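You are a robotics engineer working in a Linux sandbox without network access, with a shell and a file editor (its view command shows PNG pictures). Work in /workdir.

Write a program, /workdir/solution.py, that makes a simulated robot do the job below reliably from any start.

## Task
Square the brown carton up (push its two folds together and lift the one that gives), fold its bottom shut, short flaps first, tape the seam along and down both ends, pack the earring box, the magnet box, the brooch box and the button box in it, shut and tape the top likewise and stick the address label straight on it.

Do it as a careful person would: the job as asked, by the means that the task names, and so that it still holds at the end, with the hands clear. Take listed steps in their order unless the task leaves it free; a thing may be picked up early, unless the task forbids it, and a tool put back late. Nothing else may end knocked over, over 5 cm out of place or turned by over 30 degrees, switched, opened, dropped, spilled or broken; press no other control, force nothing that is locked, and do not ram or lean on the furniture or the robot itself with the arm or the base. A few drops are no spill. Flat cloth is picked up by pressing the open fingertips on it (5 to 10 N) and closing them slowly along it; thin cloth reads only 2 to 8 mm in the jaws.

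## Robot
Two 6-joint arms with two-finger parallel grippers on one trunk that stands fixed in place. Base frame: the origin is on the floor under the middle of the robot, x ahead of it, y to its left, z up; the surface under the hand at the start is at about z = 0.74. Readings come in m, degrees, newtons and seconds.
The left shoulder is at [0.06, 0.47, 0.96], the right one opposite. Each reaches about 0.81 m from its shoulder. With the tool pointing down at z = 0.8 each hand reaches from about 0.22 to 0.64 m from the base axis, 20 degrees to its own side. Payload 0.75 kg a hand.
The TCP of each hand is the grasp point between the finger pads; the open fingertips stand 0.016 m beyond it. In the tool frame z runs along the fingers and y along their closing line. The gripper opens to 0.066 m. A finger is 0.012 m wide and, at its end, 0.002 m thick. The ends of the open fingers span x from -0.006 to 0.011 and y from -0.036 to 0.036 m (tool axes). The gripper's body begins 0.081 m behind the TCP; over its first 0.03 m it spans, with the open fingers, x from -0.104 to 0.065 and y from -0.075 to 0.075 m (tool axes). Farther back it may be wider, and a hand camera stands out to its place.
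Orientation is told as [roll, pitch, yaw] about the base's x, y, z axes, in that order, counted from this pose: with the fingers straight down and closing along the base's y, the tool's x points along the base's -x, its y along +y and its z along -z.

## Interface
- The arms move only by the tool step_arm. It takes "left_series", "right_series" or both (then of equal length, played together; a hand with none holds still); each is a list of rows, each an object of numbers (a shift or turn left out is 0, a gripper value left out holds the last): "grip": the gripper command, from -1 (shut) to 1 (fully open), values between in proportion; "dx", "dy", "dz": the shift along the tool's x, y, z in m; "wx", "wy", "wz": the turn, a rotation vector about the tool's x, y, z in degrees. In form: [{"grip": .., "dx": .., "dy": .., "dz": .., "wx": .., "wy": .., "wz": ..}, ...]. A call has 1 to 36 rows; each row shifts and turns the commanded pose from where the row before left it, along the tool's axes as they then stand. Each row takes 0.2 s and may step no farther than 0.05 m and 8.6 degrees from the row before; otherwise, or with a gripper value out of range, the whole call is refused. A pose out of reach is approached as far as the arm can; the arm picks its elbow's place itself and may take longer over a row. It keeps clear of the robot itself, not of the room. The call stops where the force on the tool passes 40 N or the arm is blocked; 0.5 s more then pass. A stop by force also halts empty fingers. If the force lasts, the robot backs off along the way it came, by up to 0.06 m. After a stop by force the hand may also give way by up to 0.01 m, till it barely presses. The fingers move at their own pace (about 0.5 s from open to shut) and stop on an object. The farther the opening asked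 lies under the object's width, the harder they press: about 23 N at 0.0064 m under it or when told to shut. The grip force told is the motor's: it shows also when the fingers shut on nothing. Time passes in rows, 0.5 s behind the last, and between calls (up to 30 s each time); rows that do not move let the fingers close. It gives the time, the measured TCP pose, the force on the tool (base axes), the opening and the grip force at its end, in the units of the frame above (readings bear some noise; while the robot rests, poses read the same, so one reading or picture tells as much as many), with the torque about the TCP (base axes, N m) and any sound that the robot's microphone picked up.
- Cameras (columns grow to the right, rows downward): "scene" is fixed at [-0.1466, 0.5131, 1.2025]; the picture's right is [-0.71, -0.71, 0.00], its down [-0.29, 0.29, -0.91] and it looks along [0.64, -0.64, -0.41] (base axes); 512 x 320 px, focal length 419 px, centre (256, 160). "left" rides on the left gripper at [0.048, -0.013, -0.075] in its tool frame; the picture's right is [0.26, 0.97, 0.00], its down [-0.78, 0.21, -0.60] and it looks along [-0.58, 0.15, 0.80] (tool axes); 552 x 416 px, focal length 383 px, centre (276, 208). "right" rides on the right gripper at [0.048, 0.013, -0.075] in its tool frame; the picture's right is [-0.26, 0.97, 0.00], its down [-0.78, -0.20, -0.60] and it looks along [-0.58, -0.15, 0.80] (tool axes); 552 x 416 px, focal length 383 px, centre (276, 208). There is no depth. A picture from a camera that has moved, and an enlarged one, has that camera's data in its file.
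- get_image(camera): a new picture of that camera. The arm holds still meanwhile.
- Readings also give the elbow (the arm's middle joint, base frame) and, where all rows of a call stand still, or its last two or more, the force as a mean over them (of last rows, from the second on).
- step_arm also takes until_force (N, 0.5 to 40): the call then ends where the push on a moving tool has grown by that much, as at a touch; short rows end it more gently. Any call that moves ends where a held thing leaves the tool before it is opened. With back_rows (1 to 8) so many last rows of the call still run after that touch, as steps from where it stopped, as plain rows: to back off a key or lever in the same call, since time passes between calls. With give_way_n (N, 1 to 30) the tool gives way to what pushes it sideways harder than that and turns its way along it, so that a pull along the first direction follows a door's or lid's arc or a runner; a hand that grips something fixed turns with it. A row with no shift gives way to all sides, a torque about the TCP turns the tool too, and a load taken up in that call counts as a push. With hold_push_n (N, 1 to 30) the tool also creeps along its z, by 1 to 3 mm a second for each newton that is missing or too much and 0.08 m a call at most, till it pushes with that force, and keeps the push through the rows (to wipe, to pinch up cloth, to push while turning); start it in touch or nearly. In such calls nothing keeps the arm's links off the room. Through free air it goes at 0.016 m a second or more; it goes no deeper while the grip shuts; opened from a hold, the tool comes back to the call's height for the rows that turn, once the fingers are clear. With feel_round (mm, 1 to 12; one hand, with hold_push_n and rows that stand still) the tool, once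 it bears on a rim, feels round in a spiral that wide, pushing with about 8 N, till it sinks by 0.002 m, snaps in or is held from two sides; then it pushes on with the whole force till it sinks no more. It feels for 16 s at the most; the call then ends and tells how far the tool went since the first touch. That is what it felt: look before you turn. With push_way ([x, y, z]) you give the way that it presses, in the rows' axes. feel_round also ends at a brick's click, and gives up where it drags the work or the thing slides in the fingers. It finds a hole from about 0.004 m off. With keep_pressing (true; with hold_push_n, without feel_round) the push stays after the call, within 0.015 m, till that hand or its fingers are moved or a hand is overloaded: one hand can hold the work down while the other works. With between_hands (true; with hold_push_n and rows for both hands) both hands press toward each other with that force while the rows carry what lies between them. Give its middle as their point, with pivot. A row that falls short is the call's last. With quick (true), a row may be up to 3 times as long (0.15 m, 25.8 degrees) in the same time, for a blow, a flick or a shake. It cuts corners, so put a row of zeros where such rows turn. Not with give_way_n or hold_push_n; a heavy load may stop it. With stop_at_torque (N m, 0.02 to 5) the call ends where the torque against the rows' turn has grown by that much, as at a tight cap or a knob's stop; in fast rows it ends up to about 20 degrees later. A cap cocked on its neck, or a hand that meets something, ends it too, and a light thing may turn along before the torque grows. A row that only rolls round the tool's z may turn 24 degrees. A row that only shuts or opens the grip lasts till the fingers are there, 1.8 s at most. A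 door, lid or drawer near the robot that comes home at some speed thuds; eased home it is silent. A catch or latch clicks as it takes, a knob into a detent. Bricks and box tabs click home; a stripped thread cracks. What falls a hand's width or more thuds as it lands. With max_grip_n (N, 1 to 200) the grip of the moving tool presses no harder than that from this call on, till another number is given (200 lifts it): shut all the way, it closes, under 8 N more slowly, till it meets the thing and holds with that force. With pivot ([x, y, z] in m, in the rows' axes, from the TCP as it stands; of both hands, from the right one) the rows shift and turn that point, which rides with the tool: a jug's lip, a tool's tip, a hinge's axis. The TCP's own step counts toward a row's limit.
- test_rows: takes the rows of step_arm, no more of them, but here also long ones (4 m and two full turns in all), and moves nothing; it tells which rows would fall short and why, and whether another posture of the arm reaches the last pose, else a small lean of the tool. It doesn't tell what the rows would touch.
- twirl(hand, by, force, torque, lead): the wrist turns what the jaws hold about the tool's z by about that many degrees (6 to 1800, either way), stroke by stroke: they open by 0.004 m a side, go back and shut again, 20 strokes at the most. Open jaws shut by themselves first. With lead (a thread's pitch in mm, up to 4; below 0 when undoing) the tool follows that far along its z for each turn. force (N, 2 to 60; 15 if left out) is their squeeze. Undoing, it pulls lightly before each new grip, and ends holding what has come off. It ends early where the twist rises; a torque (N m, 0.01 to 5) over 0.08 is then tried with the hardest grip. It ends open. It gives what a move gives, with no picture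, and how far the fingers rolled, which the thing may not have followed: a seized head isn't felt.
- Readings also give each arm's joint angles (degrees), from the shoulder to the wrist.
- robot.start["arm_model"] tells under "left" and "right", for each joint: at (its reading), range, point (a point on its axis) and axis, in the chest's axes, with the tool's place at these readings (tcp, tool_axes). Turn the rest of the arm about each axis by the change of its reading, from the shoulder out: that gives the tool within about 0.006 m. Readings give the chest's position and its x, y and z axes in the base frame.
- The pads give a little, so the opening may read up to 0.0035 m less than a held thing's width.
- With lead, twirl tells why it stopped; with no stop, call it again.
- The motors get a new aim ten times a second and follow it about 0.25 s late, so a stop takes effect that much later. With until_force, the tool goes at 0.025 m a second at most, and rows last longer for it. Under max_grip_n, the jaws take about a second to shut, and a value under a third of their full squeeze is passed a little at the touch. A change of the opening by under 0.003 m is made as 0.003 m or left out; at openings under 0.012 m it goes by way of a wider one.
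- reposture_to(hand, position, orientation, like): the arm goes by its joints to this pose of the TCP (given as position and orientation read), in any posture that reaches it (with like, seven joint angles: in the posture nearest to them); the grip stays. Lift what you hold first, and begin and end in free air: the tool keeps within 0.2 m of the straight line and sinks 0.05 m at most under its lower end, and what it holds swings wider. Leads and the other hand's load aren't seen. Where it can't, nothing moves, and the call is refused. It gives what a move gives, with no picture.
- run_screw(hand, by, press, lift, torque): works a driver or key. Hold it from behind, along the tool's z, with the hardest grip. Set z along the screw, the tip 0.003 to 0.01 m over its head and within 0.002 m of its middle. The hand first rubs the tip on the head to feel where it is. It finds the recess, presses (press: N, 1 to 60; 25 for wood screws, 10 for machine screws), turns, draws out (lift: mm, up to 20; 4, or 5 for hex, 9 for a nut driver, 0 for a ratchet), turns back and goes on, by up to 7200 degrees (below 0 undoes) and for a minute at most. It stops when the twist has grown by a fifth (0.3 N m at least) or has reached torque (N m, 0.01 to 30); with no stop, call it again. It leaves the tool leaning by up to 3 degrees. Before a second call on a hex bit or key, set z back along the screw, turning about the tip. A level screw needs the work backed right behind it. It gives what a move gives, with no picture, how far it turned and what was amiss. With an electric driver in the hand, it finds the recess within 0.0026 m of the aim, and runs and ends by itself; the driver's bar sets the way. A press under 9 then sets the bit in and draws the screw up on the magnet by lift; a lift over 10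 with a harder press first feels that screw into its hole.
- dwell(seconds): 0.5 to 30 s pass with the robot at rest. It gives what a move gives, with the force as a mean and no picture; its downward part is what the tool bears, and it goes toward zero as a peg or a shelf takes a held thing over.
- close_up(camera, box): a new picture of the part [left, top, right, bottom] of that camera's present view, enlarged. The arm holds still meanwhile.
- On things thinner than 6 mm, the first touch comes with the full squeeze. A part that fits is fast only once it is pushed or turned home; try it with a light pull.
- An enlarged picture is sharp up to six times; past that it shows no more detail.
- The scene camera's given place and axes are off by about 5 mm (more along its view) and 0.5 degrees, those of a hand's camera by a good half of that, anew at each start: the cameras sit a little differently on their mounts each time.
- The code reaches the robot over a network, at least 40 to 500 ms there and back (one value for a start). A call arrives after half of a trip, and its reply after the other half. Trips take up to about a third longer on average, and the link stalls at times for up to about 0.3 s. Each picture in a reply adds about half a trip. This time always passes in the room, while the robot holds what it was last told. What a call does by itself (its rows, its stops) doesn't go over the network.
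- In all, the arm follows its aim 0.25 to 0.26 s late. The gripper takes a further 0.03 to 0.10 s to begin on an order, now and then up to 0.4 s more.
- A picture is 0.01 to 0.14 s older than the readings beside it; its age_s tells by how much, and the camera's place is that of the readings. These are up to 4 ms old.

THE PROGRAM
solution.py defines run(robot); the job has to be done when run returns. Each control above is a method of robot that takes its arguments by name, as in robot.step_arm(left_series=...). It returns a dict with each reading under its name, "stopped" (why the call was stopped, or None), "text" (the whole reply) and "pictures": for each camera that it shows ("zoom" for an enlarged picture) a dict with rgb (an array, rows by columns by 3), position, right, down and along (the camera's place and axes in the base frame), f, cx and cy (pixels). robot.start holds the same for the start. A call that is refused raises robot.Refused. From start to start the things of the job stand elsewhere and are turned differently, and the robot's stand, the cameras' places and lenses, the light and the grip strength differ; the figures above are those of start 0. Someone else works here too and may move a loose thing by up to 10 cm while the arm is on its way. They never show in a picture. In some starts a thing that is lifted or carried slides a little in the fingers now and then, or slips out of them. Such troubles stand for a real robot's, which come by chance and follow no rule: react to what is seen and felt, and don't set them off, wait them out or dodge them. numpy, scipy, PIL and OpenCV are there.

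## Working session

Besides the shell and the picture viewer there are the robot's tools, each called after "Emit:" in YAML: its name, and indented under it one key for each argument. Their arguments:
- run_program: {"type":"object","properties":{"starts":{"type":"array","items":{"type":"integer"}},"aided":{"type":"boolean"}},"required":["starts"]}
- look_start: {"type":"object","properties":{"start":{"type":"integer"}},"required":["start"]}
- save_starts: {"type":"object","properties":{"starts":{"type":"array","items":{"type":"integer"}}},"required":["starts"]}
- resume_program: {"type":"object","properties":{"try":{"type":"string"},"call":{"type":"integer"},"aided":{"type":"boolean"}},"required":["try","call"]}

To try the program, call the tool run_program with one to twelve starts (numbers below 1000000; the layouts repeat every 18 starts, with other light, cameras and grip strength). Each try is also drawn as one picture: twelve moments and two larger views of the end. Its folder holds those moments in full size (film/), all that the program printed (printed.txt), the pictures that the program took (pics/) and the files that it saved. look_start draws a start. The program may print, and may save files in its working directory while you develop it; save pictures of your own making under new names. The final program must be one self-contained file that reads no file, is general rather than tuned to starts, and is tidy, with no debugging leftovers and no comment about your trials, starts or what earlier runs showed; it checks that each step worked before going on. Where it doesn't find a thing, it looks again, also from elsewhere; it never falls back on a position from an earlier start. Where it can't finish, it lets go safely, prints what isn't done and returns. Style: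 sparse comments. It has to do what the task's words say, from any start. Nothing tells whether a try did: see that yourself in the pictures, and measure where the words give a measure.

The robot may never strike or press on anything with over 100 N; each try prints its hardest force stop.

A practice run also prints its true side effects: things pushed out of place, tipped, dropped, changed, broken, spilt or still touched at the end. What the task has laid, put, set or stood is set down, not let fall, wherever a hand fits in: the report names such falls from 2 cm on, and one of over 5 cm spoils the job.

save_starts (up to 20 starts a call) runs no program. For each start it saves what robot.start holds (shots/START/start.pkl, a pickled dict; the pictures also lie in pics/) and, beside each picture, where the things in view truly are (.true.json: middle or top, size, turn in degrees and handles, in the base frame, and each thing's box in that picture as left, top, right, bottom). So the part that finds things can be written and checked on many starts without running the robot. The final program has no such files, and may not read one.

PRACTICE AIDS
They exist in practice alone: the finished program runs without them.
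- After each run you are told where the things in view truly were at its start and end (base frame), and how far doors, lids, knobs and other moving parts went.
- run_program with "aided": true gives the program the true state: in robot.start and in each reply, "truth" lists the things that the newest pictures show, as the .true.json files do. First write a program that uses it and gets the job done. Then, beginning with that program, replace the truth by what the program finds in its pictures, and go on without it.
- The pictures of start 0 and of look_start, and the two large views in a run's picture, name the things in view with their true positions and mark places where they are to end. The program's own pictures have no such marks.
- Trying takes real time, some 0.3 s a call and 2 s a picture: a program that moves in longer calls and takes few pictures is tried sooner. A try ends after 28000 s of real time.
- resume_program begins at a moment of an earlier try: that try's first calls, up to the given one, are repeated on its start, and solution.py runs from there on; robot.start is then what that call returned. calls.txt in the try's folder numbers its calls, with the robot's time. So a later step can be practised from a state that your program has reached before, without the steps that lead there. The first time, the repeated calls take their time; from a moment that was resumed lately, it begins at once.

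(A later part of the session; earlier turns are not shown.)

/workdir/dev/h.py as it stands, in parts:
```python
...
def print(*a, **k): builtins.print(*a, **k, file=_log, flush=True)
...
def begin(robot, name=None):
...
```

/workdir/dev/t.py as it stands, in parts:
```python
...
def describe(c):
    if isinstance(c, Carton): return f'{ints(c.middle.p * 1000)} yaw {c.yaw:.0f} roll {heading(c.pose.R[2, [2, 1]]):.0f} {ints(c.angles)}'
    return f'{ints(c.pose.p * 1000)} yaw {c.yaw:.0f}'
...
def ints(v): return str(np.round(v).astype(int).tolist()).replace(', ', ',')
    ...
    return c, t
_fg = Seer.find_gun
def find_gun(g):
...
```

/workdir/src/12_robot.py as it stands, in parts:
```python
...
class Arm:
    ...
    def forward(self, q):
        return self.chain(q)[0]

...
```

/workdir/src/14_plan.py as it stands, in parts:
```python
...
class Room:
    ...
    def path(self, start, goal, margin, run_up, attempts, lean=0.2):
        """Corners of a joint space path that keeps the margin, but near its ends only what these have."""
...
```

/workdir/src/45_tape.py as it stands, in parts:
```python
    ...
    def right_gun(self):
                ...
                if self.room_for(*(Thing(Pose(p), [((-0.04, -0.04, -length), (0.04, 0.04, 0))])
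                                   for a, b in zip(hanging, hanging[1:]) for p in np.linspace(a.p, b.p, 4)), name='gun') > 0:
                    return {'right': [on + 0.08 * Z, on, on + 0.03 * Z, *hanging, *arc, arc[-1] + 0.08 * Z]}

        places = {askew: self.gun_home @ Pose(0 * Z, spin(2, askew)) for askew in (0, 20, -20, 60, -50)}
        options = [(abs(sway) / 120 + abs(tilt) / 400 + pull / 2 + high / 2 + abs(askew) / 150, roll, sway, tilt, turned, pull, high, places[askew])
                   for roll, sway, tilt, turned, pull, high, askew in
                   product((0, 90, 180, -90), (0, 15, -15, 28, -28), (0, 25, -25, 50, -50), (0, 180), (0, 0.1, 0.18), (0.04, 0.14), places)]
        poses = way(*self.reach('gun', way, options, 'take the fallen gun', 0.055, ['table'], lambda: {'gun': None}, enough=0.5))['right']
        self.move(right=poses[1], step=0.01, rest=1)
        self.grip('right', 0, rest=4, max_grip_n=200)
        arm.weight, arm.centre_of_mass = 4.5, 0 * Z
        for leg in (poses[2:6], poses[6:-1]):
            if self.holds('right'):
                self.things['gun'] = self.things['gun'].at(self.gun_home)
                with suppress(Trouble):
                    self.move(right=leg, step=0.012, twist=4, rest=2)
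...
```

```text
truly, at the start (base frame, m): brown carton middle [0.374, -0.123, 0.742], turned -82.0 degrees; earring box middle [0.315, 0.07, 0.753], turned -178.0 degrees; brown carton inside top [0.333, -0.129, 0.818], turned -82.0 degrees; magnet box middle [0.425, 0.1, 0.755], turned -18.0 degrees; brooch box middle [0.524, 0.059, 0.752], turned -79.0 degrees; button box middle [0.386, 0.204, 0.754], turned -86.0 degrees; address label middle [0.551, 0.201, 0.815], turned -105.0 degrees; brown carton left bottom flap middle [0.289, -0.104, 0.748], turned to 0.0 degrees (shut 90.0, open 0.0); brown carton left wall middle [0.37, -0.093, 0.748], turned to 2.0 degrees (shut 90.0, open 0.0); brown carton front bottom flap middle [0.289, -0.135, 0.742], turned to 0.0 degrees (shut 90.0, open 0.0); brown carton left top flap middle [0.452, -0.082, 0.748], turned to 0.0 degrees (shut 90.0, open 0.0); brown carton front top flap middle [0.46, -0.112, 0.742], turned to 0.0 degrees (shut 90.0, open 0.0); brown carton back bottom flap middle [0.309, -0.283, 0.751], turned to 0.0 degrees (shut 90.0, open 0.0); brown carton back wall middle [0.394, -0.272, 0.751], turned to 178.0 degrees (shut 90.0, open 0.0); brown carton right bottom flap middle [0.316, -0.313, 0.744], turned to -0.0 degrees (shut 90.0, open 0.0); brown carton right wall middle [0.398, -0.302, 0.744], turned to 2.0 degrees (shut 90.0, open 0.0)
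truly, at the end (base frame, m): earring box middle [0.315, 0.07, 0.753], turned -178.0 degrees; brown carton inside top [0.31, -0.102, 0.818], turned -92.0 degrees; magnet box middle [0.425, 0.1, 0.755], turned -18.0 degrees; brooch box middle [0.524, 0.059, 0.752], turned -79.0 degrees; button box middle [0.386, 0.204, 0.754], turned -86.0 degrees; address label middle [0.551, 0.201, 0.815], turned -105.0 degrees; red tape gun middle [0.511, -0.535, 0.769], turned 14.0 degrees; brown carton right top flap middle [0.428, -0.287, 0.744], turned to 0.2 degrees (shut 90.0, open 0.0); brown carton right wall middle [0.345, -0.284, 0.744], turned to 2.0 degrees (shut 90.0, open 0.0); brown carton back top flap middle [0.433, -0.257, 0.751], turned to 0.0 degrees (shut 90.0, open 0.0); brown carton back wall middle [0.346, -0.253, 0.751], turned to 178.0 degrees (shut 90.0, open 0.0); brown carton right bottom flap middle [0.263, -0.28, 0.745], turned to 0.3 degrees (shut 90.0, open 0.0); brown carton left bottom flap middle [0.271, -0.07, 0.748], turned to 0.2 degrees (shut 90.0, open 0.0); brown carton front bottom flap middle [0.266, -0.1, 0.742], turned to 0.1 degrees (shut 90.0, open 0.0); brown carton back bottom flap middle [0.26, -0.25, 0.751], turned to -0.3 degrees (shut 90.0, open 0.0); brown carton left wall middle [0.354, -0.074, 0.748], turned to 2.0 degrees (shut 90.0, open 0.0)
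truly, parts that move: brown carton left bottom flap turns from 90 (shut) to 0 (open) degrees: 0 at the start, 0 to 0.2 on the way, 0.2 at the end; brown carton left wall turns from 90 (shut) to 0 (open) degrees: 2 at the start, 2 to 2 on the way, 2 at the end; brown carton front bottom flap turns from 90 (shut) to 0 (open) degrees: 0 at the start, 0 to 0.1 on the way, 0.1 at the end; brown carton left top flap turns from 90 (shut) to 0 (open) degrees: 0 at the start, -0.7 to 0 on the way, -0.7 at the end; brown carton front top flap turns from 90 (shut) to 0 (open) degrees: 0 at the start, 0 to 1 on the way, 1 at the end; brown carton back bottom flap turns from 90 (shut) to 0 (open) degrees: 0 at the start, -0.3 to 0 on the way, -0.3 at the end; brown carton back wall turns from 90 (shut) to 0 (open) degrees: 178 at the start, 178 to 178 on the way, 178 at the end; brown carton right bottom flap turns from 90 (shut) to 0 (open) degrees: -0 at the start, -0 to 0.3 on the way, 0.3 at the end

start 49: the program ran to its end; ended at 811 s after 277 calls; force stops 0; side effects: order gun on the floor; picture: runs/088_start49/film.png
truly, at the start (base frame, m): brown carton middle [0.43, -0.111, 0.742], turned -90.0 degrees; earring box middle [0.453, 0.294, 0.753], turned 125.0 degrees; brown carton inside top [0.388, -0.111, 0.818], turned -90.0 degrees; magnet box middle [0.326, 0.18, 0.755], turned -27.0 degrees; brooch box middle [0.451, 0.141, 0.752], turned -177.0 degrees; button box middle [0.336, 0.277, 0.754], turned 90.0 degrees; address label middle [0.57, 0.144, 0.815], turned -90.0 degrees; brown carton left bottom flap middle [0.348, -0.081, 0.748], turned to 0.0 degrees (shut 90.0, open 0.0); brown carton front bottom flap middle [0.344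, -0.111, 0.742], turned to 0.0 degrees (shut 90.0, open 0.0); brown carton left wall middle [0.43, -0.081, 0.748], turned to 2.0 degrees (shut 90.0, open 0.0); brown carton back bottom flap middle [0.344, -0.261, 0.751], turned to 0.0 degrees (shut 90.0, open 0.0); brown carton back wall middle [0.43, -0.261, 0.751], turned to 178.0 degrees (shut 90.0, open 0.0); brown carton left top flap middle [0.512, -0.081, 0.748], turned to 0.0 degrees (shut 90.0, open 0.0); brown carton right bottom flap middle [0.348, -0.291, 0.744], turned to -0.0 degrees (shut 90.0, open 0.0); brown carton front top flap middle [0.516, -0.111, 0.742], turned to 0.0 degrees (shut 90.0, open 0.0); brown carton right wall middle [0.43, -0.291, 0.744], turned to 2.0 degrees (shut 90.0, open 0.0)
truly, at the end (base frame, m): earring box middle [0.453, 0.294, 0.753], turned 125.0 degrees; brown carton inside top [0.391, -0.098, 0.819], turned -103.0 degrees; magnet box middle [0.326, 0.18, 0.755], turned -27.0 degrees; brooch box middle [0.451, 0.141, 0.752], turned -177.0 degrees; button box middle [0.336, 0.277, 0.754], turned 90.0 degrees; address label middle [0.57, 0.144, 0.815], turned -90.0 degrees; toadstool stem middle [0.346, 0.466, 0.768], turned -90.0 degrees; corner log middle [0.346, 0.51, 0.779], turned -90.0 degrees; toadstool stem middle [0.394, 0.466, 0.768], turned -90.0 degrees; brown carton right bottom flap middle [0.312, -0.265, 0.744], turned to -0.1 degrees (shut 90.0, open 0.0); brown carton back bottom flap middle [0.315, -0.235, 0.751], turned to 0.4 degrees (shut 90.0, open 0.0); brown carton right wall middle [0.393, -0.283, 0.744], turned to 2.0 degrees (shut 90.0, open 0.0); brown carton back wall middle [0.399, -0.254, 0.751], turned to 178.0 degrees (shut 90.0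, open 0.0); brown carton right top flap middle [0.473, -0.301, 0.744], turned to -0.0 degrees (shut 90.0, open 0.0); brown carton back top flap middle [0.483, -0.273, 0.751], turned to 0.4 degrees (shut 90.0, open 0.0); toadstool cap middle [0.51, 0.425, 0.749], turned 90.0 degrees
truly, parts that move: brown carton left bottom flap turns from 90 (shut) to 0 (open) degrees: 0 at the start, 0 to 0.4 on the way, 0.4 at the end; brown carton front bottom flap turns from 90 (shut) to 0 (open) degrees: 0 at the start, -0.1 to 0 on the way, -0.1 at the end; brown carton left wall turns from 90 (shut) to 0 (open) degrees: 2 at the start, 2 to 2 on the way, 2 at the end; brown carton back bottom flap turns from 90 (shut) to 0 (open) degrees: 0 at the start, 0 to 0.4 on the way, 0.4 at the end; brown carton back wall turns from 90 (shut) to 0 (open) degrees: 178 at the start, 178 to 178 on the way, 178 at the end; brown carton left top flap turns from 90 (shut) to 0 (open) degrees: 0 at the start, -0.8 to 0 on the way, -0.4 at the end; brown carton right bottom flap turns from 90 (shut) to 0 (open) degrees: -0 at the start, -0.1 to 0.2 on the way, -0.1 at the end; brown carton front top flap turns from 90 (shut) to 0 (open) degrees: 0 at the start, 0 to 0.8 on the way, 0.5 at the end

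start 50: the program ran to its end; ended at 480 s after 200 calls; force stops 0; side effects: none; picture: runs/088_start50/film.png
truly, at the start (base frame, m): brown carton middle [0.414, -0.161, 0.742], turned -85.0 degrees; earring box middle [0.3, 0.119, 0.753], turned 178.0 degrees; brown carton inside top [0.372, -0.165, 0.818], turned -85.0 degrees; magnet box middle [0.315, 0.235, 0.755], turned -115.0 degrees; brooch box middle [0.449, 0.022, 0.752], turned -26.0 degrees; button box middle [0.422, 0.128, 0.754], turned 142.0 degrees; address label middle [0.545, 0.095, 0.815], turned -88.0 degrees; brown carton left bottom flap middle [0.329, -0.139, 0.748], turned to 0.0 degrees (shut 90.0, open 0.0); brown carton front bottom flap middle [0.328, -0.169, 0.742], turned to 0.0 degrees (shut 90.0, open 0.0); brown carton left wall middle [0.411, -0.131, 0.748], turned to 2.0 degrees (shut 90.0, open 0.0); brown carton back bottom flap middle [0.343, -0.318, 0.751], turned to 0.0 degrees (shut 90.0, open 0.0); brown carton left top flap middle [0.493, -0.123, 0.748], turned to 0.0 degrees (shut 90.0, open 0.0); label feeder middle [0.571, 0.096, 0.777], turned -88.0 degrees; brown carton front top flap middle [0.5, -0.153, 0.742], turned to 0.0 degrees (shut 90.0, open 0.0); brown carton back wall middle [0.429, -0.31, 0.751], turned to 178.0 degrees (shut 90.0, open 0.0); brown carton right bottom flap middle [0.349, -0.348, 0.744], turned to -0.0 degrees (shut 90.0, open 0.0)
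truly, at the end (base frame, m): earring box middle [0.3, 0.119, 0.753], turned 178.0 degrees; brown carton inside top [0.369, -0.16, 0.822], turned -84.0 degrees; magnet box middle [0.315, 0.235, 0.755], turned -115.0 degrees; brooch box middle [0.449, 0.022, 0.752], turned -26.0 degrees; button box middle [0.422, 0.128, 0.754], turned 142.0 degrees; address label middle [0.545, 0.095, 0.815], turned -88.0 degrees; toadstool stem middle [0.346, 0.416, 0.768], turned -90.0 degrees; corner log middle [0.346, 0.46, 0.779], turned -90.0 degrees; toadstool stem middle [0.394, 0.416, 0.768], turned -90.0 degrees; corner log middle [0.394, 0.46, 0.779], turned -90.0 degrees; brown carton back bottom flap middle [0.342, -0.311, 0.749], turned to -0.2 degrees (shut 90.0, open 0.0); corner log middle [0.346, 0.504, 0.779], turned -90.0 degrees; brown carton right bottom flap middle [0.349, -0.34, 0.742], turned to 0.1 degrees (shut 90.0, open 0.0); corner log middle [0.394, 0.504, 0.779], turned -90.0 degrees; brown carton back wall middle [0.428, -0.301, 0.749], turned to 178.0 degrees (shut 90.0, open 0.0); brown carton right wall middle [0.431, -0.331, 0.742], turned to 2.0 degrees (shut 90.0, open 0.0)
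truly, parts that move: brown carton left bottom flap turns from 90 (shut) to 0 (open) degrees: 0 at the start, 0 to 0.4 on the way, 0.3 at the end; brown carton front bottom flap turns from 90 (shut) to 0 (open) degrees: 0 at the start, 0 to 0.1 on the way, -0 at the end; brown carton left wall turns from 90 (shut) to 0 (open) degrees: 2 at the start, 2 to 2 on the way, 2 at the end; brown carton back bottom flap turns from 90 (shut) to 0 (open) degrees: 0 at the start, -0.2 to 0.4 on the way, -0.2 at the end; brown carton left top flap turns from 90 (shut) to 0 (open) degrees: 0 at the start, -1.1 to 0 on the way, -1 at the end; brown carton front top flap turns from 90 (shut) to 0 (open) degrees: 0 at the start, 0 to 1.2 on the way, 1.2 at the end; brown carton back wall turns from 90 (shut) to 0 (open) degrees: 178 at the start, 178 to 178 on the way, 178 at the end; brown carton right bottom flap turns from 90 (shut) to 0 (open) degrees: -0 at the start, -0 to 0.1 on the way, 0.1 at the end

start 51: the program ran to its end; ended at 616 s after 231 calls; force stops 0; side effects: none; picture: runs/088_start51/film.png
truly, at the start (base frame, m): brown carton middle [0.48, -0.061, 0.742], turned -90.0 degrees; earring box middle [0.337, 0.339, 0.753], turned 143.0 degrees; brown carton inside top [0.438, -0.061, 0.818], turned -90.0 degrees; magnet box middle [0.482, 0.235, 0.755], turned 79.0 degrees; brooch box middle [0.4, 0.157, 0.752], turned -179.0 degrees; button box middle [0.498, 0.111, 0.754], turned 36.0 degrees; address label middle [0.62, 0.194, 0.815], turned -90.0 degrees; brown carton left bottom flap middle [0.398, -0.031, 0.748], turned to 0.0 degrees (shut 90.0, open 0.0); brown carton front bottom flap middle [0.394, -0.061, 0.742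], turned to 0.0 degrees (shut 90.0, open 0.0); brown carton left wall middle [0.48, -0.031, 0.748], turned to 2.0 degrees (shut 90.0, open 0.0); brown carton back bottom flap middle [0.394, -0.211, 0.751], turned to 0.0 degrees (shut 90.0, open 0.0); brown carton right bottom flap middle [0.398, -0.241, 0.744], turned to -0.0 degrees (shut 90.0, open 0.0); brown carton back wall middle [0.48, -0.211, 0.751], turned to 178.0 degrees (shut 90.0, open 0.0); brown carton left top flap middle [0.562, -0.031, 0.748], turned to 0.0 degrees (shut 90.0, open 0.0); brown carton right wall middle [0.48, -0.241, 0.744], turned to 2.0 degrees (shut 90.0, open 0.0); brown carton front top flap middle [0.566, -0.061, 0.742], turned to 0.0 degrees (shut 90.0, open 0.0)
truly, at the end (base frame, m): earring box middle [0.337, 0.339, 0.753], turned 143.0 degrees; brown carton inside top [0.472, -0.035, 0.818], turned -109.0 degrees; magnet box middle [0.482, 0.235, 0.755], turned 79.0 degrees; brooch box middle [0.4, 0.157, 0.752], turned -179.0 degrees; button box middle [0.499, 0.112, 0.754], turned 37.0 degrees; address label middle [0.62, 0.194, 0.815], turned -90.0 degrees; toadstool stem middle [0.396, 0.516, 0.768], turned -90.0 degrees; corner log middle [0.396, 0.56, 0.779], turned -90.0 degrees; toadstool stem middle [0.444, 0.516, 0.768], turned -90.0 degrees; brown carton right bottom flap middle [0.376, -0.192, 0.744], turned to 0.0 degrees (shut 90.0, open 0.0); corner log middle [0.444, 0.56, 0.779], turned -90.0 degrees; brown carton back bottom flap middle [0.382, -0.162, 0.751], turned to 0.4 degrees (shut 90.0, open 0.0); brown carton right wall middle [0.454, -0.219, 0.744], turned to 2.0 degrees (shut 90.0, open 0.0); brown carton back wall middle [0.464, -0.19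, 0.751], turned to 178.0 degrees (shut 90.0, open 0.0); brown carton right top flap middle [0.532, -0.245, 0.745], turned to 0.2 degrees (shut 90.0, open 0.0); toadstool cap middle [0.56, 0.475, 0.749], turned 90.0 degrees
truly, parts that move: brown carton left bottom flap turns from 90 (shut) to 0 (open) degrees: 0 at the start, 0 to 0.4 on the way, 0.4 at the end; brown carton front bottom flap turns from 90 (shut) to 0 (open) degrees: 0 at the start, 0 to 0 on the way, 0 at the end; brown carton left wall turns from 90 (shut) to 0 (open) degrees: 2 at the start, 2 to 2 on the way, 2 at the end; brown carton back bottom flap turns from 90 (shut) to 0 (open) degrees: 0 at the start, 0 to 0.4 on the way, 0.4 at the end; brown carton right bottom flap turns from 90 (shut) to 0 (open) degrees: -0 at the start, -0 to 0.1 on the way, 0 at the end; brown carton back wall turns from 90 (shut) to 0 (open) degrees: 178 at the start, 178 to 178 on the way, 178 at the end; brown carton left top flap turns from 90 (shut) to 0 (open) degrees: 0 at the start, -0.2 to 0.2 on the way, 0.2 at the end; brown carton right wall turns from 90 (shut) to 0 (open) degrees: 2 at the start, 2 to 2 on the way, 2 at the end

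start 52: the program ran to its end; ended at 628 s after 244 calls; force stops 0; side effects: none; picture: runs/088_start52/film.png
truly, at the start (base frame, m): earring box middle [0.35, 0.101, 0.753], turned 33.0 degrees; brown carton inside top [0.337, -0.081, 0.818], turned -97.0 degrees; magnet box middle [0.327, 0.217, 0.755], turned -82.0 degrees; brooch box middle [0.47, 0.165, 0.752], turned 54.0 degrees; button box middle [0.446, 0.275, 0.754], turned -67.0 degrees; address label middle [0.59, 0.217, 0.815], turned -108.0 degrees; brown carton left wall middle [0.382, -0.056, 0.748], turned to 2.0 degrees (shut 90.0, open 0.0); brown carton left bottom flap middle [0.3, -0.046, 0.748], turned to 0.0 degrees (shut 90.0, open 0.0); brown carton front bottom flap middle [0.293, -0.075, 0.742], turned to 0.0 degrees (shut 90.0, open 0.0); brown carton back wall middle [0.36, -0.235, 0.751], turned to 178.0 degrees (shut 90.0, open 0.0); brown carton back bottom flap middle [0.274, -0.224, 0.751], turned to 0.0 degrees (shut 90.0, open 0.0); brown carton left top flap middle [0.464, -0.066, 0.748], turned to 0.0 degrees (shut 90.0, open 0.0); brown carton front top flap middle [0.464, -0.097, 0.742], turned to 0.0 degrees (shut 90.0, open 0.0); brown carton right wall middle [0.356, -0.265, 0.744], turned to 2.0 degrees (shut 90.0, open 0.0); brown carton right bottom flap middle [0.275, -0.255, 0.744], turned to -0.0 degrees (shut 90.0, open 0.0); brown carton back top flap middle [0.446, -0.245, 0.751], turned to 0.0 degrees (shut 90.0, open 0.0)
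truly, at the end (base frame, m): brooch box middle [0.47, 0.165, 0.752], turned 54.0 degrees; button box middle [0.446, 0.275, 0.754], turned -67.0 degrees; address label middle [0.59, 0.217, 0.815], turned -108.0 degrees; red tape gun middle [0.438, -0.488, 0.769], turned 15.0 degrees; brown carton back top flap middle [0.344, -0.21, 0.751], turned to -0.6 degrees (shut 90.0, open 0.0); brown carton back wall middle [0.258, -0.201, 0.751], turned to 178.0 degrees (shut 90.0, open 0.0); brown carton front top flap middle [0.36, -0.061, 0.742], turned to 0.1 degrees (shut 90.0, open 0.0); brown carton right wall middle [0.255, -0.231, 0.744], turned to 2.0 degrees (shut 90.0, open 0.0); brown carton left top flap middle [0.359, -0.031, 0.749], turned to -0.4 degrees (shut 90.0, open 0.0); brown carton left wall middle [0.277, -0.022, 0.748], turned to 2.0 degrees (shut 90.0, open 0.0); brown carton back bottom flap middle [0.172, -0.192, 0.751], turned to 0.3 degrees (shut 90.0, open 0.0); brown carton left bottom flap middle [0.195, -0.014, 0.748], turned to 0.2 degrees (shut 90.0, open 0.0); carton leaflet middle [0.734, -0.091, 0.873], turned -84.0 degrees
truly, parts that move: brown carton left wall turns from 90 (shut) to 0 (open) degrees: 2 at the start, 2 to 2 on the way, 2 at the end; brown carton left bottom flap turns from 90 (shut) to 0 (open) degrees: 0 at the start, 0 to 0.2 on the way, 0.2 at the end; brown carton front bottom flap turns from 90 (shut) to 0 (open) degrees: 0 at the start, -0.1 to 0 on the way, -0.1 at the end; brown carton back wall turns from 90 (shut) to 0 (open) degrees: 178 at the start, 178 to 178 on the way, 178 at the end; brown carton back bottom flap turns from 90 (shut) to 0 (open) degrees: 0 at the start, 0 to 0.3 on the way,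 0.3 at the end; brown carton left top flap turns from 90 (shut) to 0 (open) degrees: 0 at the start, -0.4 to 0 on the way, -0.4 at the end; brown carton front top flap turns from 90 (shut) to 0 (open) degrees: 0 at the start, 0 to 0.1 on the way, 0.1 at the end; brown carton right wall turns from 90 (shut) to 0 (open) degrees: 2 at the start, 2 to 2 on the way, 2 at the end

start 53: the program ran to its end; ended at 431 s after 178 calls; force stops 0; side effects: none; picture: runs/088_start53/film.png
truly, at the start (base frame, m): brown carton middle [0.395, -0.163, 0.742], turned -91.0 degrees; earring box middle [0.325, 0.188, 0.753], turned -99.0 degrees; brown carton inside top [0.353, -0.163, 0.818], turned -91.0 degrees; magnet box middle [0.344, 0.031, 0.755], turned -8.0 degrees; brooch box middle [0.449, 0.06, 0.752], turned 69.0 degrees; button box middle [0.442, 0.158, 0.754], turned 34.0 degrees; address label middle [0.585, 0.13, 0.815], turned -117.0 degrees; brown carton back wall middle [0.393, -0.313, 0.751], turned to 178.0 degrees (shut 90.0, open 0.0); brown carton back bottom flap middle [0.307, -0.312, 0.751], turned to 0.0 degrees (shut 90.0, open 0.0); label feeder middle [0.608, 0.119, 0.777], turned -117.0 degrees; brown carton left wall middle [0.395, -0.133, 0.748], turned to 2.0 degrees (shut 90.0, open 0.0); brown carton back top flap middle [0.48, -0.314, 0.751], turned to 0.0 degrees (shut 90.0, open 0.0); brown carton front bottom flap middle [0.308, -0.162, 0.742], turned to 0.0 degrees (shut 90.0, open 0.0); brown carton left bottom flap middle [0.313, -0.132, 0.748], turned to 0.0 degrees (shut 90.0, open 0.0); brown carton front top flap middle [0.481, -0.164, 0.742], turned to 0.0 degrees (shut 90.0, open 0.0); brown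 carton left top flap middle [0.477, -0.134, 0.748], turned to 0.0 degrees (shut 90.0, open 0.0)
truly, at the end (base frame, m): brown carton middle [0.38, -0.162, 0.742], turned -98.0 degrees; earring box middle [0.325, 0.188, 0.753], turned -99.0 degrees; brown carton inside top [0.338, -0.157, 0.818], turned -98.0 degrees; magnet box middle [0.344, 0.031, 0.755], turned -8.0 degrees; brooch box middle [0.449, 0.06, 0.752], turned 69.0 degrees; button box middle [0.442, 0.158, 0.754], turned 34.0 degrees; address label middle [0.585, 0.13, 0.815], turned -117.0 degrees; red tape gun middle [0.483, -0.533, 0.769], turned 9.0 degrees; brown carton right top flap middle [0.437, -0.352, 0.745], turned to 0.2 degrees (shut 90.0, open 0.0); brown carton right wall middle [0.355, -0.341, 0.744], turned to 2.0 degrees (shut 90.0, open 0.0); brown carton back top flap middle [0.445, -0.323, 0.751], turned to 0.2 degrees (shut 90.0, open 0.0); brown carton back wall middle [0.36, -0.311, 0.751], turned to 178.0 degrees (shut 90.0, open 0.0); brown carton back bottom flap middle [0.274, -0.299, 0.751], turned to 0.2 degrees (shut 90.0, open 0.0); brown carton front bottom flap middle [0.295, -0.151, 0.742], turned to 0.1 degrees (shut 90.0, open 0.0); brown carton left bottom flap middle [0.303, -0.121, 0.748], turned to -0.0 degrees (shut 90.0, open 0.0); brown carton left wall middle [0.384, -0.133, 0.748], turned to 2.0 degrees (shut 90.0, open 0.0)
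truly, parts that move: brown carton back wall turns from 90 (shut) to 0 (open) degrees: 178 at the start, 178 to 178 on the way, 178 at the end; brown carton back bottom flap turns from 90 (shut) to 0 (open) degrees: 0 at the start, -0.5 to 0.2 on the way, 0.2 at the end; brown carton left wall turns from 90 (shut) to 0 (open) degrees: 2 at the start, 2 to 2 on the way, 2 at the end; brown carton back top flap turns from 90 (shut) to 0 (open) degrees: 0 at the start, -0.1 to 0.6 on the way, 0.2 at the end; brown carton front bottom flap turns from 90 (shut) to 0 (open) degrees: 0 at the start, 0 to 0.8 on the way, 0.1 at the end; brown carton left bottom flap turns from 90 (shut) to 0 (open) degrees: 0 at the start, -0.8 to 0 on the way, -0 at the end; brown carton front top flap turns from 90 (shut) to 0 (open) degrees: 0 at the start, 0 to 1 on the way, 0.8 at the end; brown carton left top flap turns from 90 (shut) to 0 (open) degrees: 0 at the start, -0.7 to 0 on the way, -0.5 at the end

start 54: the program ran to its end; ended at 236 s after 115 calls; force stops 0; side effects: order gun is still touched; picture: runs/088_start54/film.png
truly, at the start (base frame, m): brown carton middle [0.439, -0.115, 0.742], turned -90.0 degrees; earring box middle [0.343, 0.064, 0.753], turned 35.0 degrees; brown carton inside top [0.397, -0.115, 0.818], turned -90.0 degrees; magnet box middle [0.44, 0.181, 0.755], turned -123.0 degrees; brooch box middle [0.465, 0.057, 0.752], turned 2.0 degrees; button box middle [0.318, 0.231, 0.754], turned -91.0 degrees; address label middle [0.595, 0.182, 0.815], turned -108.0 degrees; brown carton left bottom flap middle [0.357, -0.085, 0.748], turned to 0.0 degrees (shut 90.0, open 0.0); brown carton front bottom flap middle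 [0.353, -0.115, 0.742], turned to 0.0 degrees (shut 90.0, open 0.0); brown carton left wall middle [0.439, -0.085, 0.748], turned to 2.0 degrees (shut 90.0, open 0.0); brown carton back bottom flap middle [0.353, -0.265, 0.751], turned to 0.0 degrees (shut 90.0, open 0.0); brown carton back wall middle [0.439, -0.265, 0.751], turned to 178.0 degrees (shut 90.0, open 0.0); brown carton right bottom flap middle [0.357, -0.295, 0.744], turned to -0.0 degrees (shut 90.0, open 0.0); brown carton left top flap middle [0.522, -0.085, 0.748], turned to 0.0 degrees (shut 90.0, open 0.0); label feeder middle [0.62, 0.174, 0.777], turned -108.0 degrees; brown carton front top flap middle [0.526, -0.115, 0.742], turned to 0.0 degrees (shut 90.0, open 0.0)
truly, at the end (base frame, m): earring box middle [0.343, 0.064, 0.753], turned 35.0 degrees; brown carton inside top [0.392, -0.112, 0.819], turned -88.0 degrees; magnet box middle [0.44, 0.181, 0.755], turned -123.0 degrees; brooch box middle [0.465, 0.057, 0.752], turned 2.0 degrees; button box middle [0.318, 0.231, 0.754], turned -91.0 degrees; address label middle [0.595, 0.182, 0.815], turned -108.0 degrees; red tape gun middle [0.444, -0.341, 1.028], turned -89.0 degrees; brown carton back bottom flap middle [0.352, -0.263, 0.751], turned to 0.1 degrees (shut 90.0, open 0.0); brown carton front bottom flap middle [0.348, -0.114, 0.742], turned to -0.0 degrees (shut 90.0, open 0.0); brown carton right bottom flap middle [0.357, -0.293, 0.745], turned to 0.2 degrees (shut 90.0, open 0.0); brown carton left bottom flap middle [0.351, -0.083, 0.748], turned to 0.1 degrees (shut 90.0, open 0.0); brown carton back wall middle [0.438, -0.261, 0.751], turned to 178.0 degrees (shut 90.0, open 0.0); brown carton right wall middle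 [0.439, -0.291, 0.744], turned to 2.0 degrees (shut 90.0, open 0.0); brown carton back top flap middle [0.524, -0.259, 0.751], turned to 0.3 degrees (shut 90.0, open 0.0); brown carton right top flap middle [0.521, -0.289, 0.744], turned to 0.1 degrees (shut 90.0, open 0.0); brown carton left wall middle [0.433, -0.081, 0.748], turned to 2.0 degrees (shut 90.0, open 0.0)
truly, parts that move: brown carton left bottom flap turns from 90 (shut) to 0 (open) degrees: 0 at the start, 0 to 0.1 on the way, 0.1 at the end; brown carton front bottom flap turns from 90 (shut) to 0 (open) degrees: 0 at the start, 0 to 0 on the way, -0 at the end; brown carton left wall turns from 90 (shut) to 0 (open) degrees: 2 at the start, 2 to 2 on the way, 2 at the end; brown carton back bottom flap turns from 90 (shut) to 0 (open) degrees: 0 at the start, 0 to 0.1 on the way, 0.1 at the end; brown carton back wall turns from 90 (shut) to 0 (open) degrees: 178 at the start, 178 to 178 on the way, 178 at the end; brown carton right bottom flap turns from 90 (shut) to 0 (open) degrees: -0 at the start, -0 to 0.2 on the way, 0.2 at the end; brown carton left top flap turns from 90 (shut) to 0 (open) degrees: 0 at the start, 0 to 0 on the way, 0 at the end; brown carton front top flap turns from 90 (shut) to 0 (open) degrees: 0 at the start, 0 to 0.1 on the way, 0.1 at the end

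start 55: the program ran to its end; ended at 756 s after 271 calls; force stops 1, the hardest at 40 N; side effects: order gun on the floor; picture: runs/088_start55/film.png
truly, at the start (base frame, m): brown carton middle [0.426, -0.021, 0.742], turned -97.0 degrees; earring box middle [0.309, 0.33, 0.753], turned -161.0 degrees; brown carton inside top [0.384, -0.016, 0.818], turned -97.0 degrees; magnet box middle [0.361, 0.175, 0.755], turned -72.0 degrees; brooch box middle [0.467, 0.209, 0.752], turned 169.0 degrees; button box middle [0.445, 0.318, 0.754], turned 4.0 degrees; address label middle [0.568, 0.21, 0.815], turned -76.0 degrees; brown carton back bottom flap middle [0.323, -0.16, 0.751], turned to 0.0 degrees (shut 90.0, open 0.0); brown carton front bottom flap middle [0.34, -0.011, 0.742], turned to 0.0 degrees (shut 90.0, open 0.0); brown carton left bottom flap middle [0.348, 0.018, 0.748], turned to 0.0 degrees (shut 90.0, open 0.0); brown carton back wall middle [0.409, -0.17, 0.751], turned to 178.0 degrees (shut 90.0, open 0.0); brown carton left wall middle [0.43, 0.009, 0.748], turned to 2.0 degrees (shut 90.0, open 0.0); label feeder middle [0.593, 0.216, 0.777], turned -76.0 degrees; brown carton left top flap middle [0.511, -0.001, 0.748], turned to 0.0 degrees (shut 90.0, open 0.0); brown carton back top flap middle [0.495, -0.18, 0.751], turned to 0.0 degrees (shut 90.0, open 0.0); brown carton front top flap middle [0.512, -0.031, 0.742], turned to 0.0 degrees (shut 90.0, open 0.0)
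truly, at the end (base frame, m): brown carton middle [0.393, 0.002, 0.742], turned -100.0 degrees; earring box middle [0.309, 0.33, 0.753], turned -161.0 degrees; brown carton inside top [0.351, 0.009, 0.818], turned -100.0 degrees; magnet box middle [0.361, 0.175, 0.755], turned -72.0 degrees; brooch box middle [0.467, 0.209, 0.752], turned 169.0 degrees; button box middle [0.445, 0.318, 0.754], turned 4.0 degrees; address label middle [0.568, 0.21, 0.815], turned -76.0 degrees; brown carton back top flap middle [0.453, -0.16, 0.751], turned to 0.1 degrees (shut 90.0, open 0.0); carton leaflet middle [0.732, -0.084, 0.873], turned -90.0 degrees; brown carton back wall middle [0.368, -0.146, 0.751], turned to 178.0 degrees (shut 90.0, open 0.0); brown carton front top flap middle [0.478, -0.013, 0.742], turned to 1.1 degrees (shut 90.0, open 0.0); brown carton left top flap middle [0.479, 0.018, 0.749], turned to -0.9 degrees (shut 90.0, open 0.0); brown carton left wall middle [0.398, 0.031, 0.748], turned to 2.0 degrees (shut 90.0, open 0.0); brown carton back bottom flap middle [0.283, -0.132, 0.751], turned to 0.4 degrees (shut 90.0, open 0.0); brown carton front bottom flap middle [0.308, 0.016, 0.742], turned to 0.0 degrees (shut 90.0, open 0.0); brown carton left bottom flap middle [0.317, 0.045, 0.748], turned to 0.3 degrees (shut 90.0, open 0.0)
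truly, parts that move: brown carton back bottom flap turns from 90 (shut) to 0 (open) degrees: 0 at the start, 0 to 0.4 on the way, 0.4 at the end; brown carton front bottom flap turns from 90 (shut) to 0 (open) degrees: 0 at the start, 0 to 0 on the way, 0 at the end; brown carton left bottom flap turns from 90 (shut) to 0 (open) degrees: 0 at the start, 0 to 0.3 on the way, 0.3 at the end; brown carton back wall turns from 90 (shut) to 0 (open) degrees: 178 at the start, 178 to 178 on the way, 178 at the end; brown carton left wall turns from 90 (shut) to 0 (open) degrees: 2 at the start, 2 to 2 on the way, 2 at the end; brown carton left top flap turns from 90 (shut) to 0 (open) degrees: 0 at the start, -0.9 to 0 on the way, -0.9 at the end; brown carton back top flap turns from 90 (shut) to 0 (open) degrees: 0 at the start, -0.9 to 0.1 on the way, 0.1 at the end; brown carton front top flap turns from 90 (shut) to 0 (open) degrees: 0 at the start, 0 to 1.1 on the way, 1.1 at the end
```

```bash
cd /workdir; for s in 45 46 47 48 49 50 51 52 53 54 55; do echo "--- $s"; grep -E "TAKEN|TROUBLE|TRUE|fallen gun:|STOP|find_gun #" runs/088_start$s/log.txt | sed 's/<m.Pose object at 0x[0-9a-f]*>//; s/ home .*//; s/ handle \[[^]]*\]//; s/take the fallen gun/FALLEN/; s/   TRUE found/T/; s/   find_gun/f/; s/TROUBLE/TR/' | cut -c1-110 | head -24; done
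```

```text
--- 45
== TAKEN 0 48
f #52-59 a0.82/241 blur 1.6 5s
T  [597,-341,786] yaw 102.0 tilt 90 mine [597,-341,784] yaw 102 [-98,-21,1]
TR 61 take_gun Trouble('no way to FALLEN')
TR 66 take_gun Trouble('no way to FALLEN')
--- 46
== TAKEN 0 47
f #52-60 a0.62/177 blur 2.9 5s
T  [561,-268,772] yaw 119.0 tilt 171 mine [561,-268,772] yaw 119 [-17,-2,-99]
#62 FALLEN: [180, 0, 25, 180, 0.1, 0.04, ] {r: (10, 34)} 2s
f #78-85 a0.89/203 blur 2.9 4s
T  [510,-527,770] yaw 17.0 tilt 0 mine [509,-528,772] yaw 17 [-2,1,100]
== TAKEN 1 96
f #100-121 a0.65/505 blur 1.2 33s
T  [610,-470,792] yaw -32.0 tilt 90 mine [611,-471,793] yaw -32 [52,85,1]
#123 FALLEN: [-90, 15, 25, 0, 0, 0.04, ] {r: (28, 9)} 7s
f #138-150 a0.93/304 blur 2.5 9s
T  [528,-593,770] yaw -7.0 tilt 0 mine [527,-594,772] yaw -7 [-1,1,100]
== TAKEN 2 162
f #166-174 a0.80/199 blur 3.1 9s
T  [668,-480,771] yaw 117.0 tilt 0 mine [668,-480,773] yaw 120 [0,0,100]
#176 FALLEN: [0, -28, 25, 180, 0.18, 0.04, ] {r: (5, 19)} 3s
TR 187 take_gun Strayed('a move stopped short: out of reach')
#194 FALLEN: [0, -28, 25, 180, 0.18, 0.04, ] {r: (5, 18)} 3s
#199 FALLEN: [0, -28, 25, 180, 0.18, 0.04, ] {r: (2, 15)} 5s
   STOP 206 stopped in row 6 (right hand): the force on the tool passed its limit at 40 N (the readings are fr
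   STOP 207 stopped in row 4 (right hand): the force on the tool passed its limit at 40 N (the readings are fr
f #209-215 a0.88/150 blur 2.5 6s
T  [671,-468,771] yaw 121.0 tilt 0 mine [670,-469,772] yaw 121 [1,1,100]
#217 FALLEN: [0, -28, 25, 180, 0.18, 0.04, ] {r: (4, 9)} 3s
--- 47
== TAKEN 0 50
f #54-72 a0.32/256 blur inf 31s
T OLD [706,-336,797] yaw -149.0 tilt 90 mine [562,-356,769] yaw -65 [0,0,100]
TR 73 find_load Trouble('the tape gun is not to be seen')
f #83-106 a0.42/496 blur inf 39s
T OLD [706,-336,797] yaw -149.0 tilt 90 mine [562,-356,769] yaw -65 [0,0,100]
f #123-142 a0.28/424 blur inf 34s
T OLD [706,-336,797] yaw -149.0 tilt 90 mine [562,-356,769] yaw -65 [0,0,100]
TR 143 take_gun Trouble('the tape gun is not to be seen')
f #159-179 a0.76/305 blur 4.8 32s
T  [706,-336,797] yaw -149.0 tilt 90 mine [706,-337,799] yaw -148 [53,-85,0]
TR 180 take_gun Trouble('no way to pick the tape gun up')
--- 48
== TAKEN 0 48
f #52-62 a0.83/212 blur 2.5 12s
T  [577,-588,767] yaw 56.0 tilt 0 mine [576,-587,768] yaw 56 [0,0,100]
== TAKEN 1 73
f #77-83 a0.82/181 blur 2.4 4s
T  [634,-362,767] yaw 116.0 tilt 0 mine [633,-362,768] yaw 116 [1,0,100]
#91 FALLEN: [0, -15, 25, 180, 0.1, 0.04, ] {r: (7, 36)} 1s
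f #104-114 a0.80/356 blur 2.4 9s
T  [531,-532,767] yaw 15.0 tilt 0 mine [529,-531,768] yaw 14 [-1,1,100]
== TAKEN 2 127
f #131-137 a0.72/156 blur 2.4 4s
T  [537,-465,787] yaw 76.0 tilt 90 mine [535,-465,787] yaw 76 [-97,24,-1]
#139 FALLEN: [-90, 0, 0, 0, 0, 0.04, ] {r: (26, 23)} 0s
f #153-163 a0.88/292 blur 2.7 10s
T  [542,-600,767] yaw -11.0 tilt 0 mine [541,-599,769] yaw -12 [0,3,100]
== TAKEN 3 174
--- 49
== TAKEN 0 48
f #52-58 a0.79/115 blur 2.7 4s
T  [553,-467,789] yaw 103.0 tilt 90 mine [552,-466,788] yaw 103 [-97,-23,0]
#60 FALLEN: [-90, 0, 0, 0, 0, 0.04, ] {r: (9, 27)} 0s
f #74-84 a0.92/293 blur 2.6 9s
T  [501,-617,770] yaw -16.0 tilt 0 mine [500,-617,769] yaw -17 [0,1,100]
== TAKEN 1 94
f #98-111 a0.82/318 blur 2.6 12s
T  [601,-377,769] yaw 100.0 tilt 0 mine [601,-378,769] yaw 100 [-1,-1,100]
#113 FALLEN: [0, 0, 0, 0, 0.1, 0.04, ] {r: (7, 25)} 0s
f #127-137 a0.80/325 blur 2.5 10s
T  [493,-544,770] yaw 11.0 tilt 0 mine [492,-543,769] yaw 11 [-1,0,100]
== TAKEN 2 152
f #156-163 a0.86/236 blur 1.2 6s
T  [493,-467,789] yaw 54.0 tilt 90 mine [493,-466,788] yaw 54 [-81,58,3]
#165 FALLEN: [-90, 0, 0, 0, 0, 0.04, ] {r: (32, 27)} 0s
   STOP 176 stopped in row 2 (right hand): the held thing left the tool; the commanded pose is now the measure
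f #178-197 a0.43/304 blur inf 38s
T OLD [689,-530,952] yaw 4.0 tilt 93 mine [477,-543,770] yaw 10 [0,1,100]
TR 198 take_gun Trouble('the tape gun is not to be seen')
f #214-232 a0.35/328 blur inf 34s
T OLD [689,-530,952] yaw 4.0 tilt 93 mine [477,-543,770] yaw 10 [0,1,100]
f #249-270 a0.40/397 blur inf 36s
T OLD [689,-530,952] yaw 4.0 tilt 93 mine [477,-543,770] yaw 10 [0,1,100]
--- 50
== TAKEN 0 49
f #53-60 a0.66/265 blur 1.6 5s
T  [564,-336,799] yaw 108.0 tilt 90 mine [561,-337,800] yaw 109 [-94,-35,4]
#62 FALLEN: [-90, -28, 0, 180, 0.1, 0.04, ] {r: (21, 4)} 13s
   STOP 72 stopped in row 27 (right hand): the held thing left the tool; the commanded pose is now the measure
f #74-80 a0.83/177 blur 2.4 4s
T  [568,-469,793] yaw -19.0 tilt 90 mine [569,-469,792] yaw -18 [31,95,0]
#82 FALLEN: [-90, 28, 0, 0, 0, 0.04, ] {r: (32, 15)} 2s
f #98-110 a0.79/369 blur 2.4 11s
T  [487,-524,771] yaw 11.0 tilt 0 mine [486,-523,772] yaw 11 [-1,0,100]
== TAKEN 1 124
f #128-135 a0.69/172 blur 2.7 4s
T  [553,-312,778] yaw 124.0 tilt 173 mine [552,-312,777] yaw 124 [-1,12,-99]
#137 FALLEN: [180, -28, -25, 180, 0, 0.04, ] {r: (6, 12)} 6s
f #153-163 a0.83/348 blur 2.7 10s
T  [448,-515,771] yaw 10.0 tilt 0 mine [447,-515,772] yaw 10 [-2,1,100]
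== TAKEN 2 176
f #180-190 a0.63/285 blur 1.5 11s
T  [584,-349,799] yaw 129.0 tilt 91 mine [586,-347,800] yaw 129 [-81,-57,-13]
TR 192 take_gun Trouble('no way to FALLEN')
TR 198 take_gun Trouble('no way to FALLEN')
--- 51
== TAKEN 0 48
f #52-59 a0.68/196 blur 2.4 5s
T  [592,-326,779] yaw 113.0 tilt 2 mine [591,-326,781] yaw 113 [1,-4,100]
#61 FALLEN: [0, 0, 25, 0, 0.1, 0.04, ] {r: (7, 24)} 0s
f #76-86 a0.81/315 blur 2.1 9s
T  [544,-488,773] yaw 10.0 tilt 0 mine [541,-486,775] yaw 10 [-1,0,100]
== TAKEN 1 100
f #104-110 a0.90/134 blur 2.6 4s
T  [609,-568,774] yaw 39.0 tilt 0 mine [608,-566,777] yaw 39 [-1,-1,100]
== TAKEN 2 120
f #124-139 a0.28/180 blur inf 22s
T  [681,-571,785] yaw 91.0 tilt 100 mine [584,-404,769] yaw 87 [0,0,100]
TR 140 find_load Trouble('the tape gun is not to be seen')
f #151-166 a0.24/183 blur inf 28s
T  [681,-571,785] yaw 91.0 tilt 100 mine [584,-404,769] yaw 87 [0,0,100]
f #182-191 a0.77/159 blur 2.0 11s
T  [690,-565,787] yaw 80.0 tilt 90 mine [688,-564,789] yaw 81 [-98,18,-3]
TR 192 take_gun Trouble('no way to pick the tape gun up')
#199 FALLEN: [-90, -28, 25, 0, 0.18, 0.04, ] {r: (10, 31)} 3s
f #210-227 a0.41/248 blur inf 26s
T  [698,-567,787] yaw 89.0 tilt 90 mine [689,-564,789] yaw 81 [-98,18,-3]
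TR 228 take_gun Trouble('the tape gun is not to be seen')
--- 52
== TAKEN 0 50
f #54-61 a0.79/190 blur 2.6 5s
T  [614,-310,768] yaw 113.0 tilt 0 mine [613,-311,771] yaw 113 [4,1,100]
#66 FALLEN: [0, -15, 0, 0, 0.1, 0.04, ] {r: (7, 38)} 1s
f #82-88 a0.84/200 blur 2.5 4s
T  [443,-489,768] yaw 34.0 tilt 0 mine [442,-489,769] yaw 34 [0,-1,100]
== TAKEN 1 100
f #104-110 a0.78/187 blur 1.4 5s
T  [570,-284,788] yaw 133.0 tilt 90 mine [569,-284,788] yaw 132 [-74,-67,1]
#112 FALLEN: [-90, -28, 0, 0, 0.1, 0.04, ] {r: (8, 22)} 6s
f #130-143 a0.91/283 blur 2.3 11s
T  [478,-550,768] yaw 9.0 tilt 0 mine [478,-550,769] yaw 8 [0,0,100]
== TAKEN 2 155
f #159-165 a0.81/193 blur 2.0 4s
T  [482,-286,788] yaw 77.0 tilt 90 mine [483,-287,789] yaw 77 [-97,23,0]
#167 FALLEN: [-90, 0, 0, 0, 0, 0.04, ] {r: (28, 26)} 1s
   STOP 178 stopped in row 16 (right hand): the held thing left the tool; the commanded pose is now the measur
f #180-186 a0.77/150 blur 2.3 5s
T  [461,-391,788] yaw 77.0 tilt 90 mine [461,-391,788] yaw 77 [-97,23,1]
#188 FALLEN: [-90, 0, 0, 0, 0, 0.04, ] {r: (28, 26)} 1s
f #205-218 a0.88/283 blur 2.7 10s
T  [483,-551,768] yaw 8.0 tilt 0 mine [483,-550,769] yaw 7 [0,1,100]
== TAKEN 3 230
--- 53
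== TAKEN 0 49
f #53-59 a0.83/237 blur 1.8 5s
T  [567,-513,770] yaw 52.0 tilt 0 mine [564,-514,769] yaw 53 [1,-1,100]
== TAKEN 1 69
f #73-80 a0.75/171 blur 2.7 4s
T  [578,-334,769] yaw 103.0 tilt 0 mine [576,-334,768] yaw 104 [1,-1,100]
#82 FALLEN: [0, -15, -25, 0, 0.1, 0.04, ] {r: (13, 19)} 2s
f #96-102 a0.82/226 blur 2.6 6s
T  [502,-527,770] yaw 9.0 tilt 0 mine [500,-527,769] yaw 10 [-1,4,100]
== TAKEN 2 112
f #116-127 a0.63/255 blur 2.8 8s
T  [421,-490,769] yaw 69.0 tilt 176 mine [420,-492,765] yaw 71 [3,7,-100]
#129 FALLEN: [180, 0, 0, 180, 0, 0.04, ] {r: (32, 47)} 0s
f #142-154 a0.80/386 blur 2.3 10s
T  [502,-527,770] yaw 8.0 tilt 0 mine [500,-528,769] yaw 9 [-1,3,100]
== TAKEN 3 165
--- 54
== TAKEN 0 49
f #53-59 a0.74/171 blur 2.4 5s
T  [503,-587,780] yaw 89.0 tilt 90 mine [499,-589,780] yaw 90 [-100,1,-1]
#61 FALLEN: [-90, 0, 0, 0, 0, 0.04, ] {r: (10, 16)} 0s
f #74-80 a0.79/225 blur 2.6 4s
T  [549,-633,767] yaw -21.0 tilt 0 mine [546,-633,767] yaw -21 [-1,-1,100]
== TAKEN 1 93
TR 96 take_gun KeyError('gun')
TR 104 return_gun Trouble('no way to put the tape gun back')
TR 104 take_gun KeyError('gun')
TR 115 return_gun Trouble('no way to put the tape gun back')
--- 55
== TAKEN 0 48
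f #53-61 a0.73/195 blur 1.8 5s
T  [559,-296,793] yaw 109.0 tilt 90 mine [558,-296,790] yaw 109 [-94,-34,3]
#63 FALLEN: [-90, 0, 0, 0, 0.1, 0.04, ] {r: (8, 19)} 1s
f #79-90 a0.80/355 blur 2.3 11s
T  [533,-520,773] yaw -3.0 tilt 0 mine [535,-520,771] yaw -4 [0,1,100]
== TAKEN 1 102
f #107-114 a0.78/149 blur 3.0 5s
T  [572,-353,773] yaw 109.0 tilt 0 mine [573,-355,773] yaw 108 [0,-1,100]
== TAKEN 2 125
f #129-151 a0.58/449 blur 1.9 26s
T  [533,-409,771] yaw 146.0 tilt 176 mine [535,-410,769] yaw 145 [-3,5,-100]
#153 FALLEN: [180, 0, 0, 180, 0, 0.04, ] {r: (10, 39)} 1s
   STOP 164 stopped in row 32 (right hand): the force on the tool passed its limit at 40 N (the readings are f
f #166-186 a0.48/378 blur inf 29s
T OLD [471,-527,836] yaw -59.0 tilt 90 mine [491,-443,772] yaw 7 [0,1,100]
TR 187 take_gun Trouble('the tape gun is not to be seen')
f #204-225 a0.45/405 blur inf 30s
T OLD [471,-527,836] yaw -59.0 tilt 90 mine [491,-443,772] yaw 7 [0,1,100]
f #243-263 a0.00/7 blur inf 31s
T OLD [471,-527,836] yaw -59.0 tilt 90 mine [491,-443,772] yaw 7 [0,1,100]
TR 264 take_gun Trouble('the tape gun is not to be seen')
```

```bash
cd /workdir && grep -h WHY runs/088_start45/log.txt runs/088_start50/log.txt | cut -c1-260 | sed -n '1,2p;7,8p'; sed -n 160,168p runs/088_start55/calls.txt | cut -c1-200; grep -A3 "STOP 164" runs/088_start55/log.txt | cut -c1-250; sed -n 172,179p runs/088_start49/calls.txt | cut -c1-200; python3 - <<'EOF'
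import sys; sys.path.insert(0,'/workdir/dev')
from t import *
for s, ns in ((55, (163, 164, 165)), (49, (174, 175, 176)), (52, (177,178)), (50, (71,72))):
    g = begin(None, f'fell0_{s}'); a = g.right
    for l in open(f'/workdir/runs/088_start{s}/lag.txt'):
        v = np.array(l.split(), float)
        if int(v[0]) in ns and v[1] < 0: print(s, int(v[0]), ints(a.forward(v[8:14] + a.offset).p * 1000), ints(v[14:17]))
    print('  leaflet', describe(g.things['leaflet']), 'home', describe(Gun(g.gun_home)))
EOF
```

```text
  WHY take the fallen gun (0.02, -90, 0, 0, 0, 0, 0.04, <m.Pose object at 0x7f4f49252690>) right m -12 [   4   51   12   -6  116 -101] q5 18 (-16, 'leaflet', 33, '4/68') | m -15 [   4   51   12 -186 -116   79] q5 18 (-16, 'leaflet', 33, '4/68')
  WHY take the fallen gun (0.02, -90, 0, 0, 180, 0, 0.04, <m.Pose object at 0x7f4f49252690>) right m -12 [  4  51  12  -6 116  79] q5 18 (-17, 'leaflet', 29, '4/68') | m -15 [   4   51   12 -186 -116 -101] q5 18 (-17, 'leaflet', 29, '4/68')
  WHY take the fallen gun (0.07, -90, 0, 0, 0, 0, 0.14, <m.Pose object at 0x7f85ef3a2330>) right m -13 [  -4   80   12   24   99 -130] q5 16 (-22, 'leaflet', 34, '4/77') | m -28 [   8   45   12 -196 -115   55] q5 16 (-22, 'leaflet', 34, '4/77')
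  WHY take the fallen gun (0.07, -90, 0, 0, 0, 0.1, 0.04, <m.Pose object at 0x7f85ef3a2330>) right m -13 [  -4   80   12   24   99 -130] q5 16 (-22, 'leaflet', 34, '4/70') | m -26 [   9   22   63 -194  -88   63] q5 16 (-22, 'leaflet', 34, '4/70')
160 398.2 s step_arm
161 400.0 s step_arm
162 407.9 s step_arm
163 412.1 s step_arm
164 419.0 s step_arm
165 420.2 s step_arm
166 422.2 s step_arm
167 423.3 s step_arm
168 429.9 s step_arm
   STOP 164 stopped in row 32 (right hand): the force on the tool passed its limit at 40 N (the readings are from after the stop); the commanded pose is now the m
   TEXT 171 ['heard: thud']
   TEXT 181 ["right hand out of reach, approached as far as the arm can: row 14 (row 14: the arm can't take that pose from this posture; short by 0.006 m and 6.0 degrees)"]
   find_gun #166-186 a0.48/378 blur inf 29s
172 434.6 s step_arm
173 436.5 s step_arm
174 444.4 s step_arm
175 448.1 s step_arm
176 449.6 s step_arm
177 450.9 s step_arm
178 453.1 s step_arm
179 454.9 s step_arm
55 163 [635,-388,1046] [-16,-1,-8]
55 165 [453,-501,931] [1,-1,2]
  leaflet [579,-113,740] yaw -11 home [491,-443,772] yaw 7
49 174 [490,-556,1049] [12,-6,-1]
49 175 [632,-533,1045] [-14,2,-7]
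  leaflet [638,-210,740] yaw 0 home [477,-543,770] yaw 10
52 177 [456,-398,759] [-2,-2,5]
  leaflet [615,-114,740] yaw 2 home [434,-491,769] yaw 14
50 71 [489,-483,1048] [13,0,-1]
  leaflet [619,-267,740] yaw 1 home [450,-515,770] yaw 10
```

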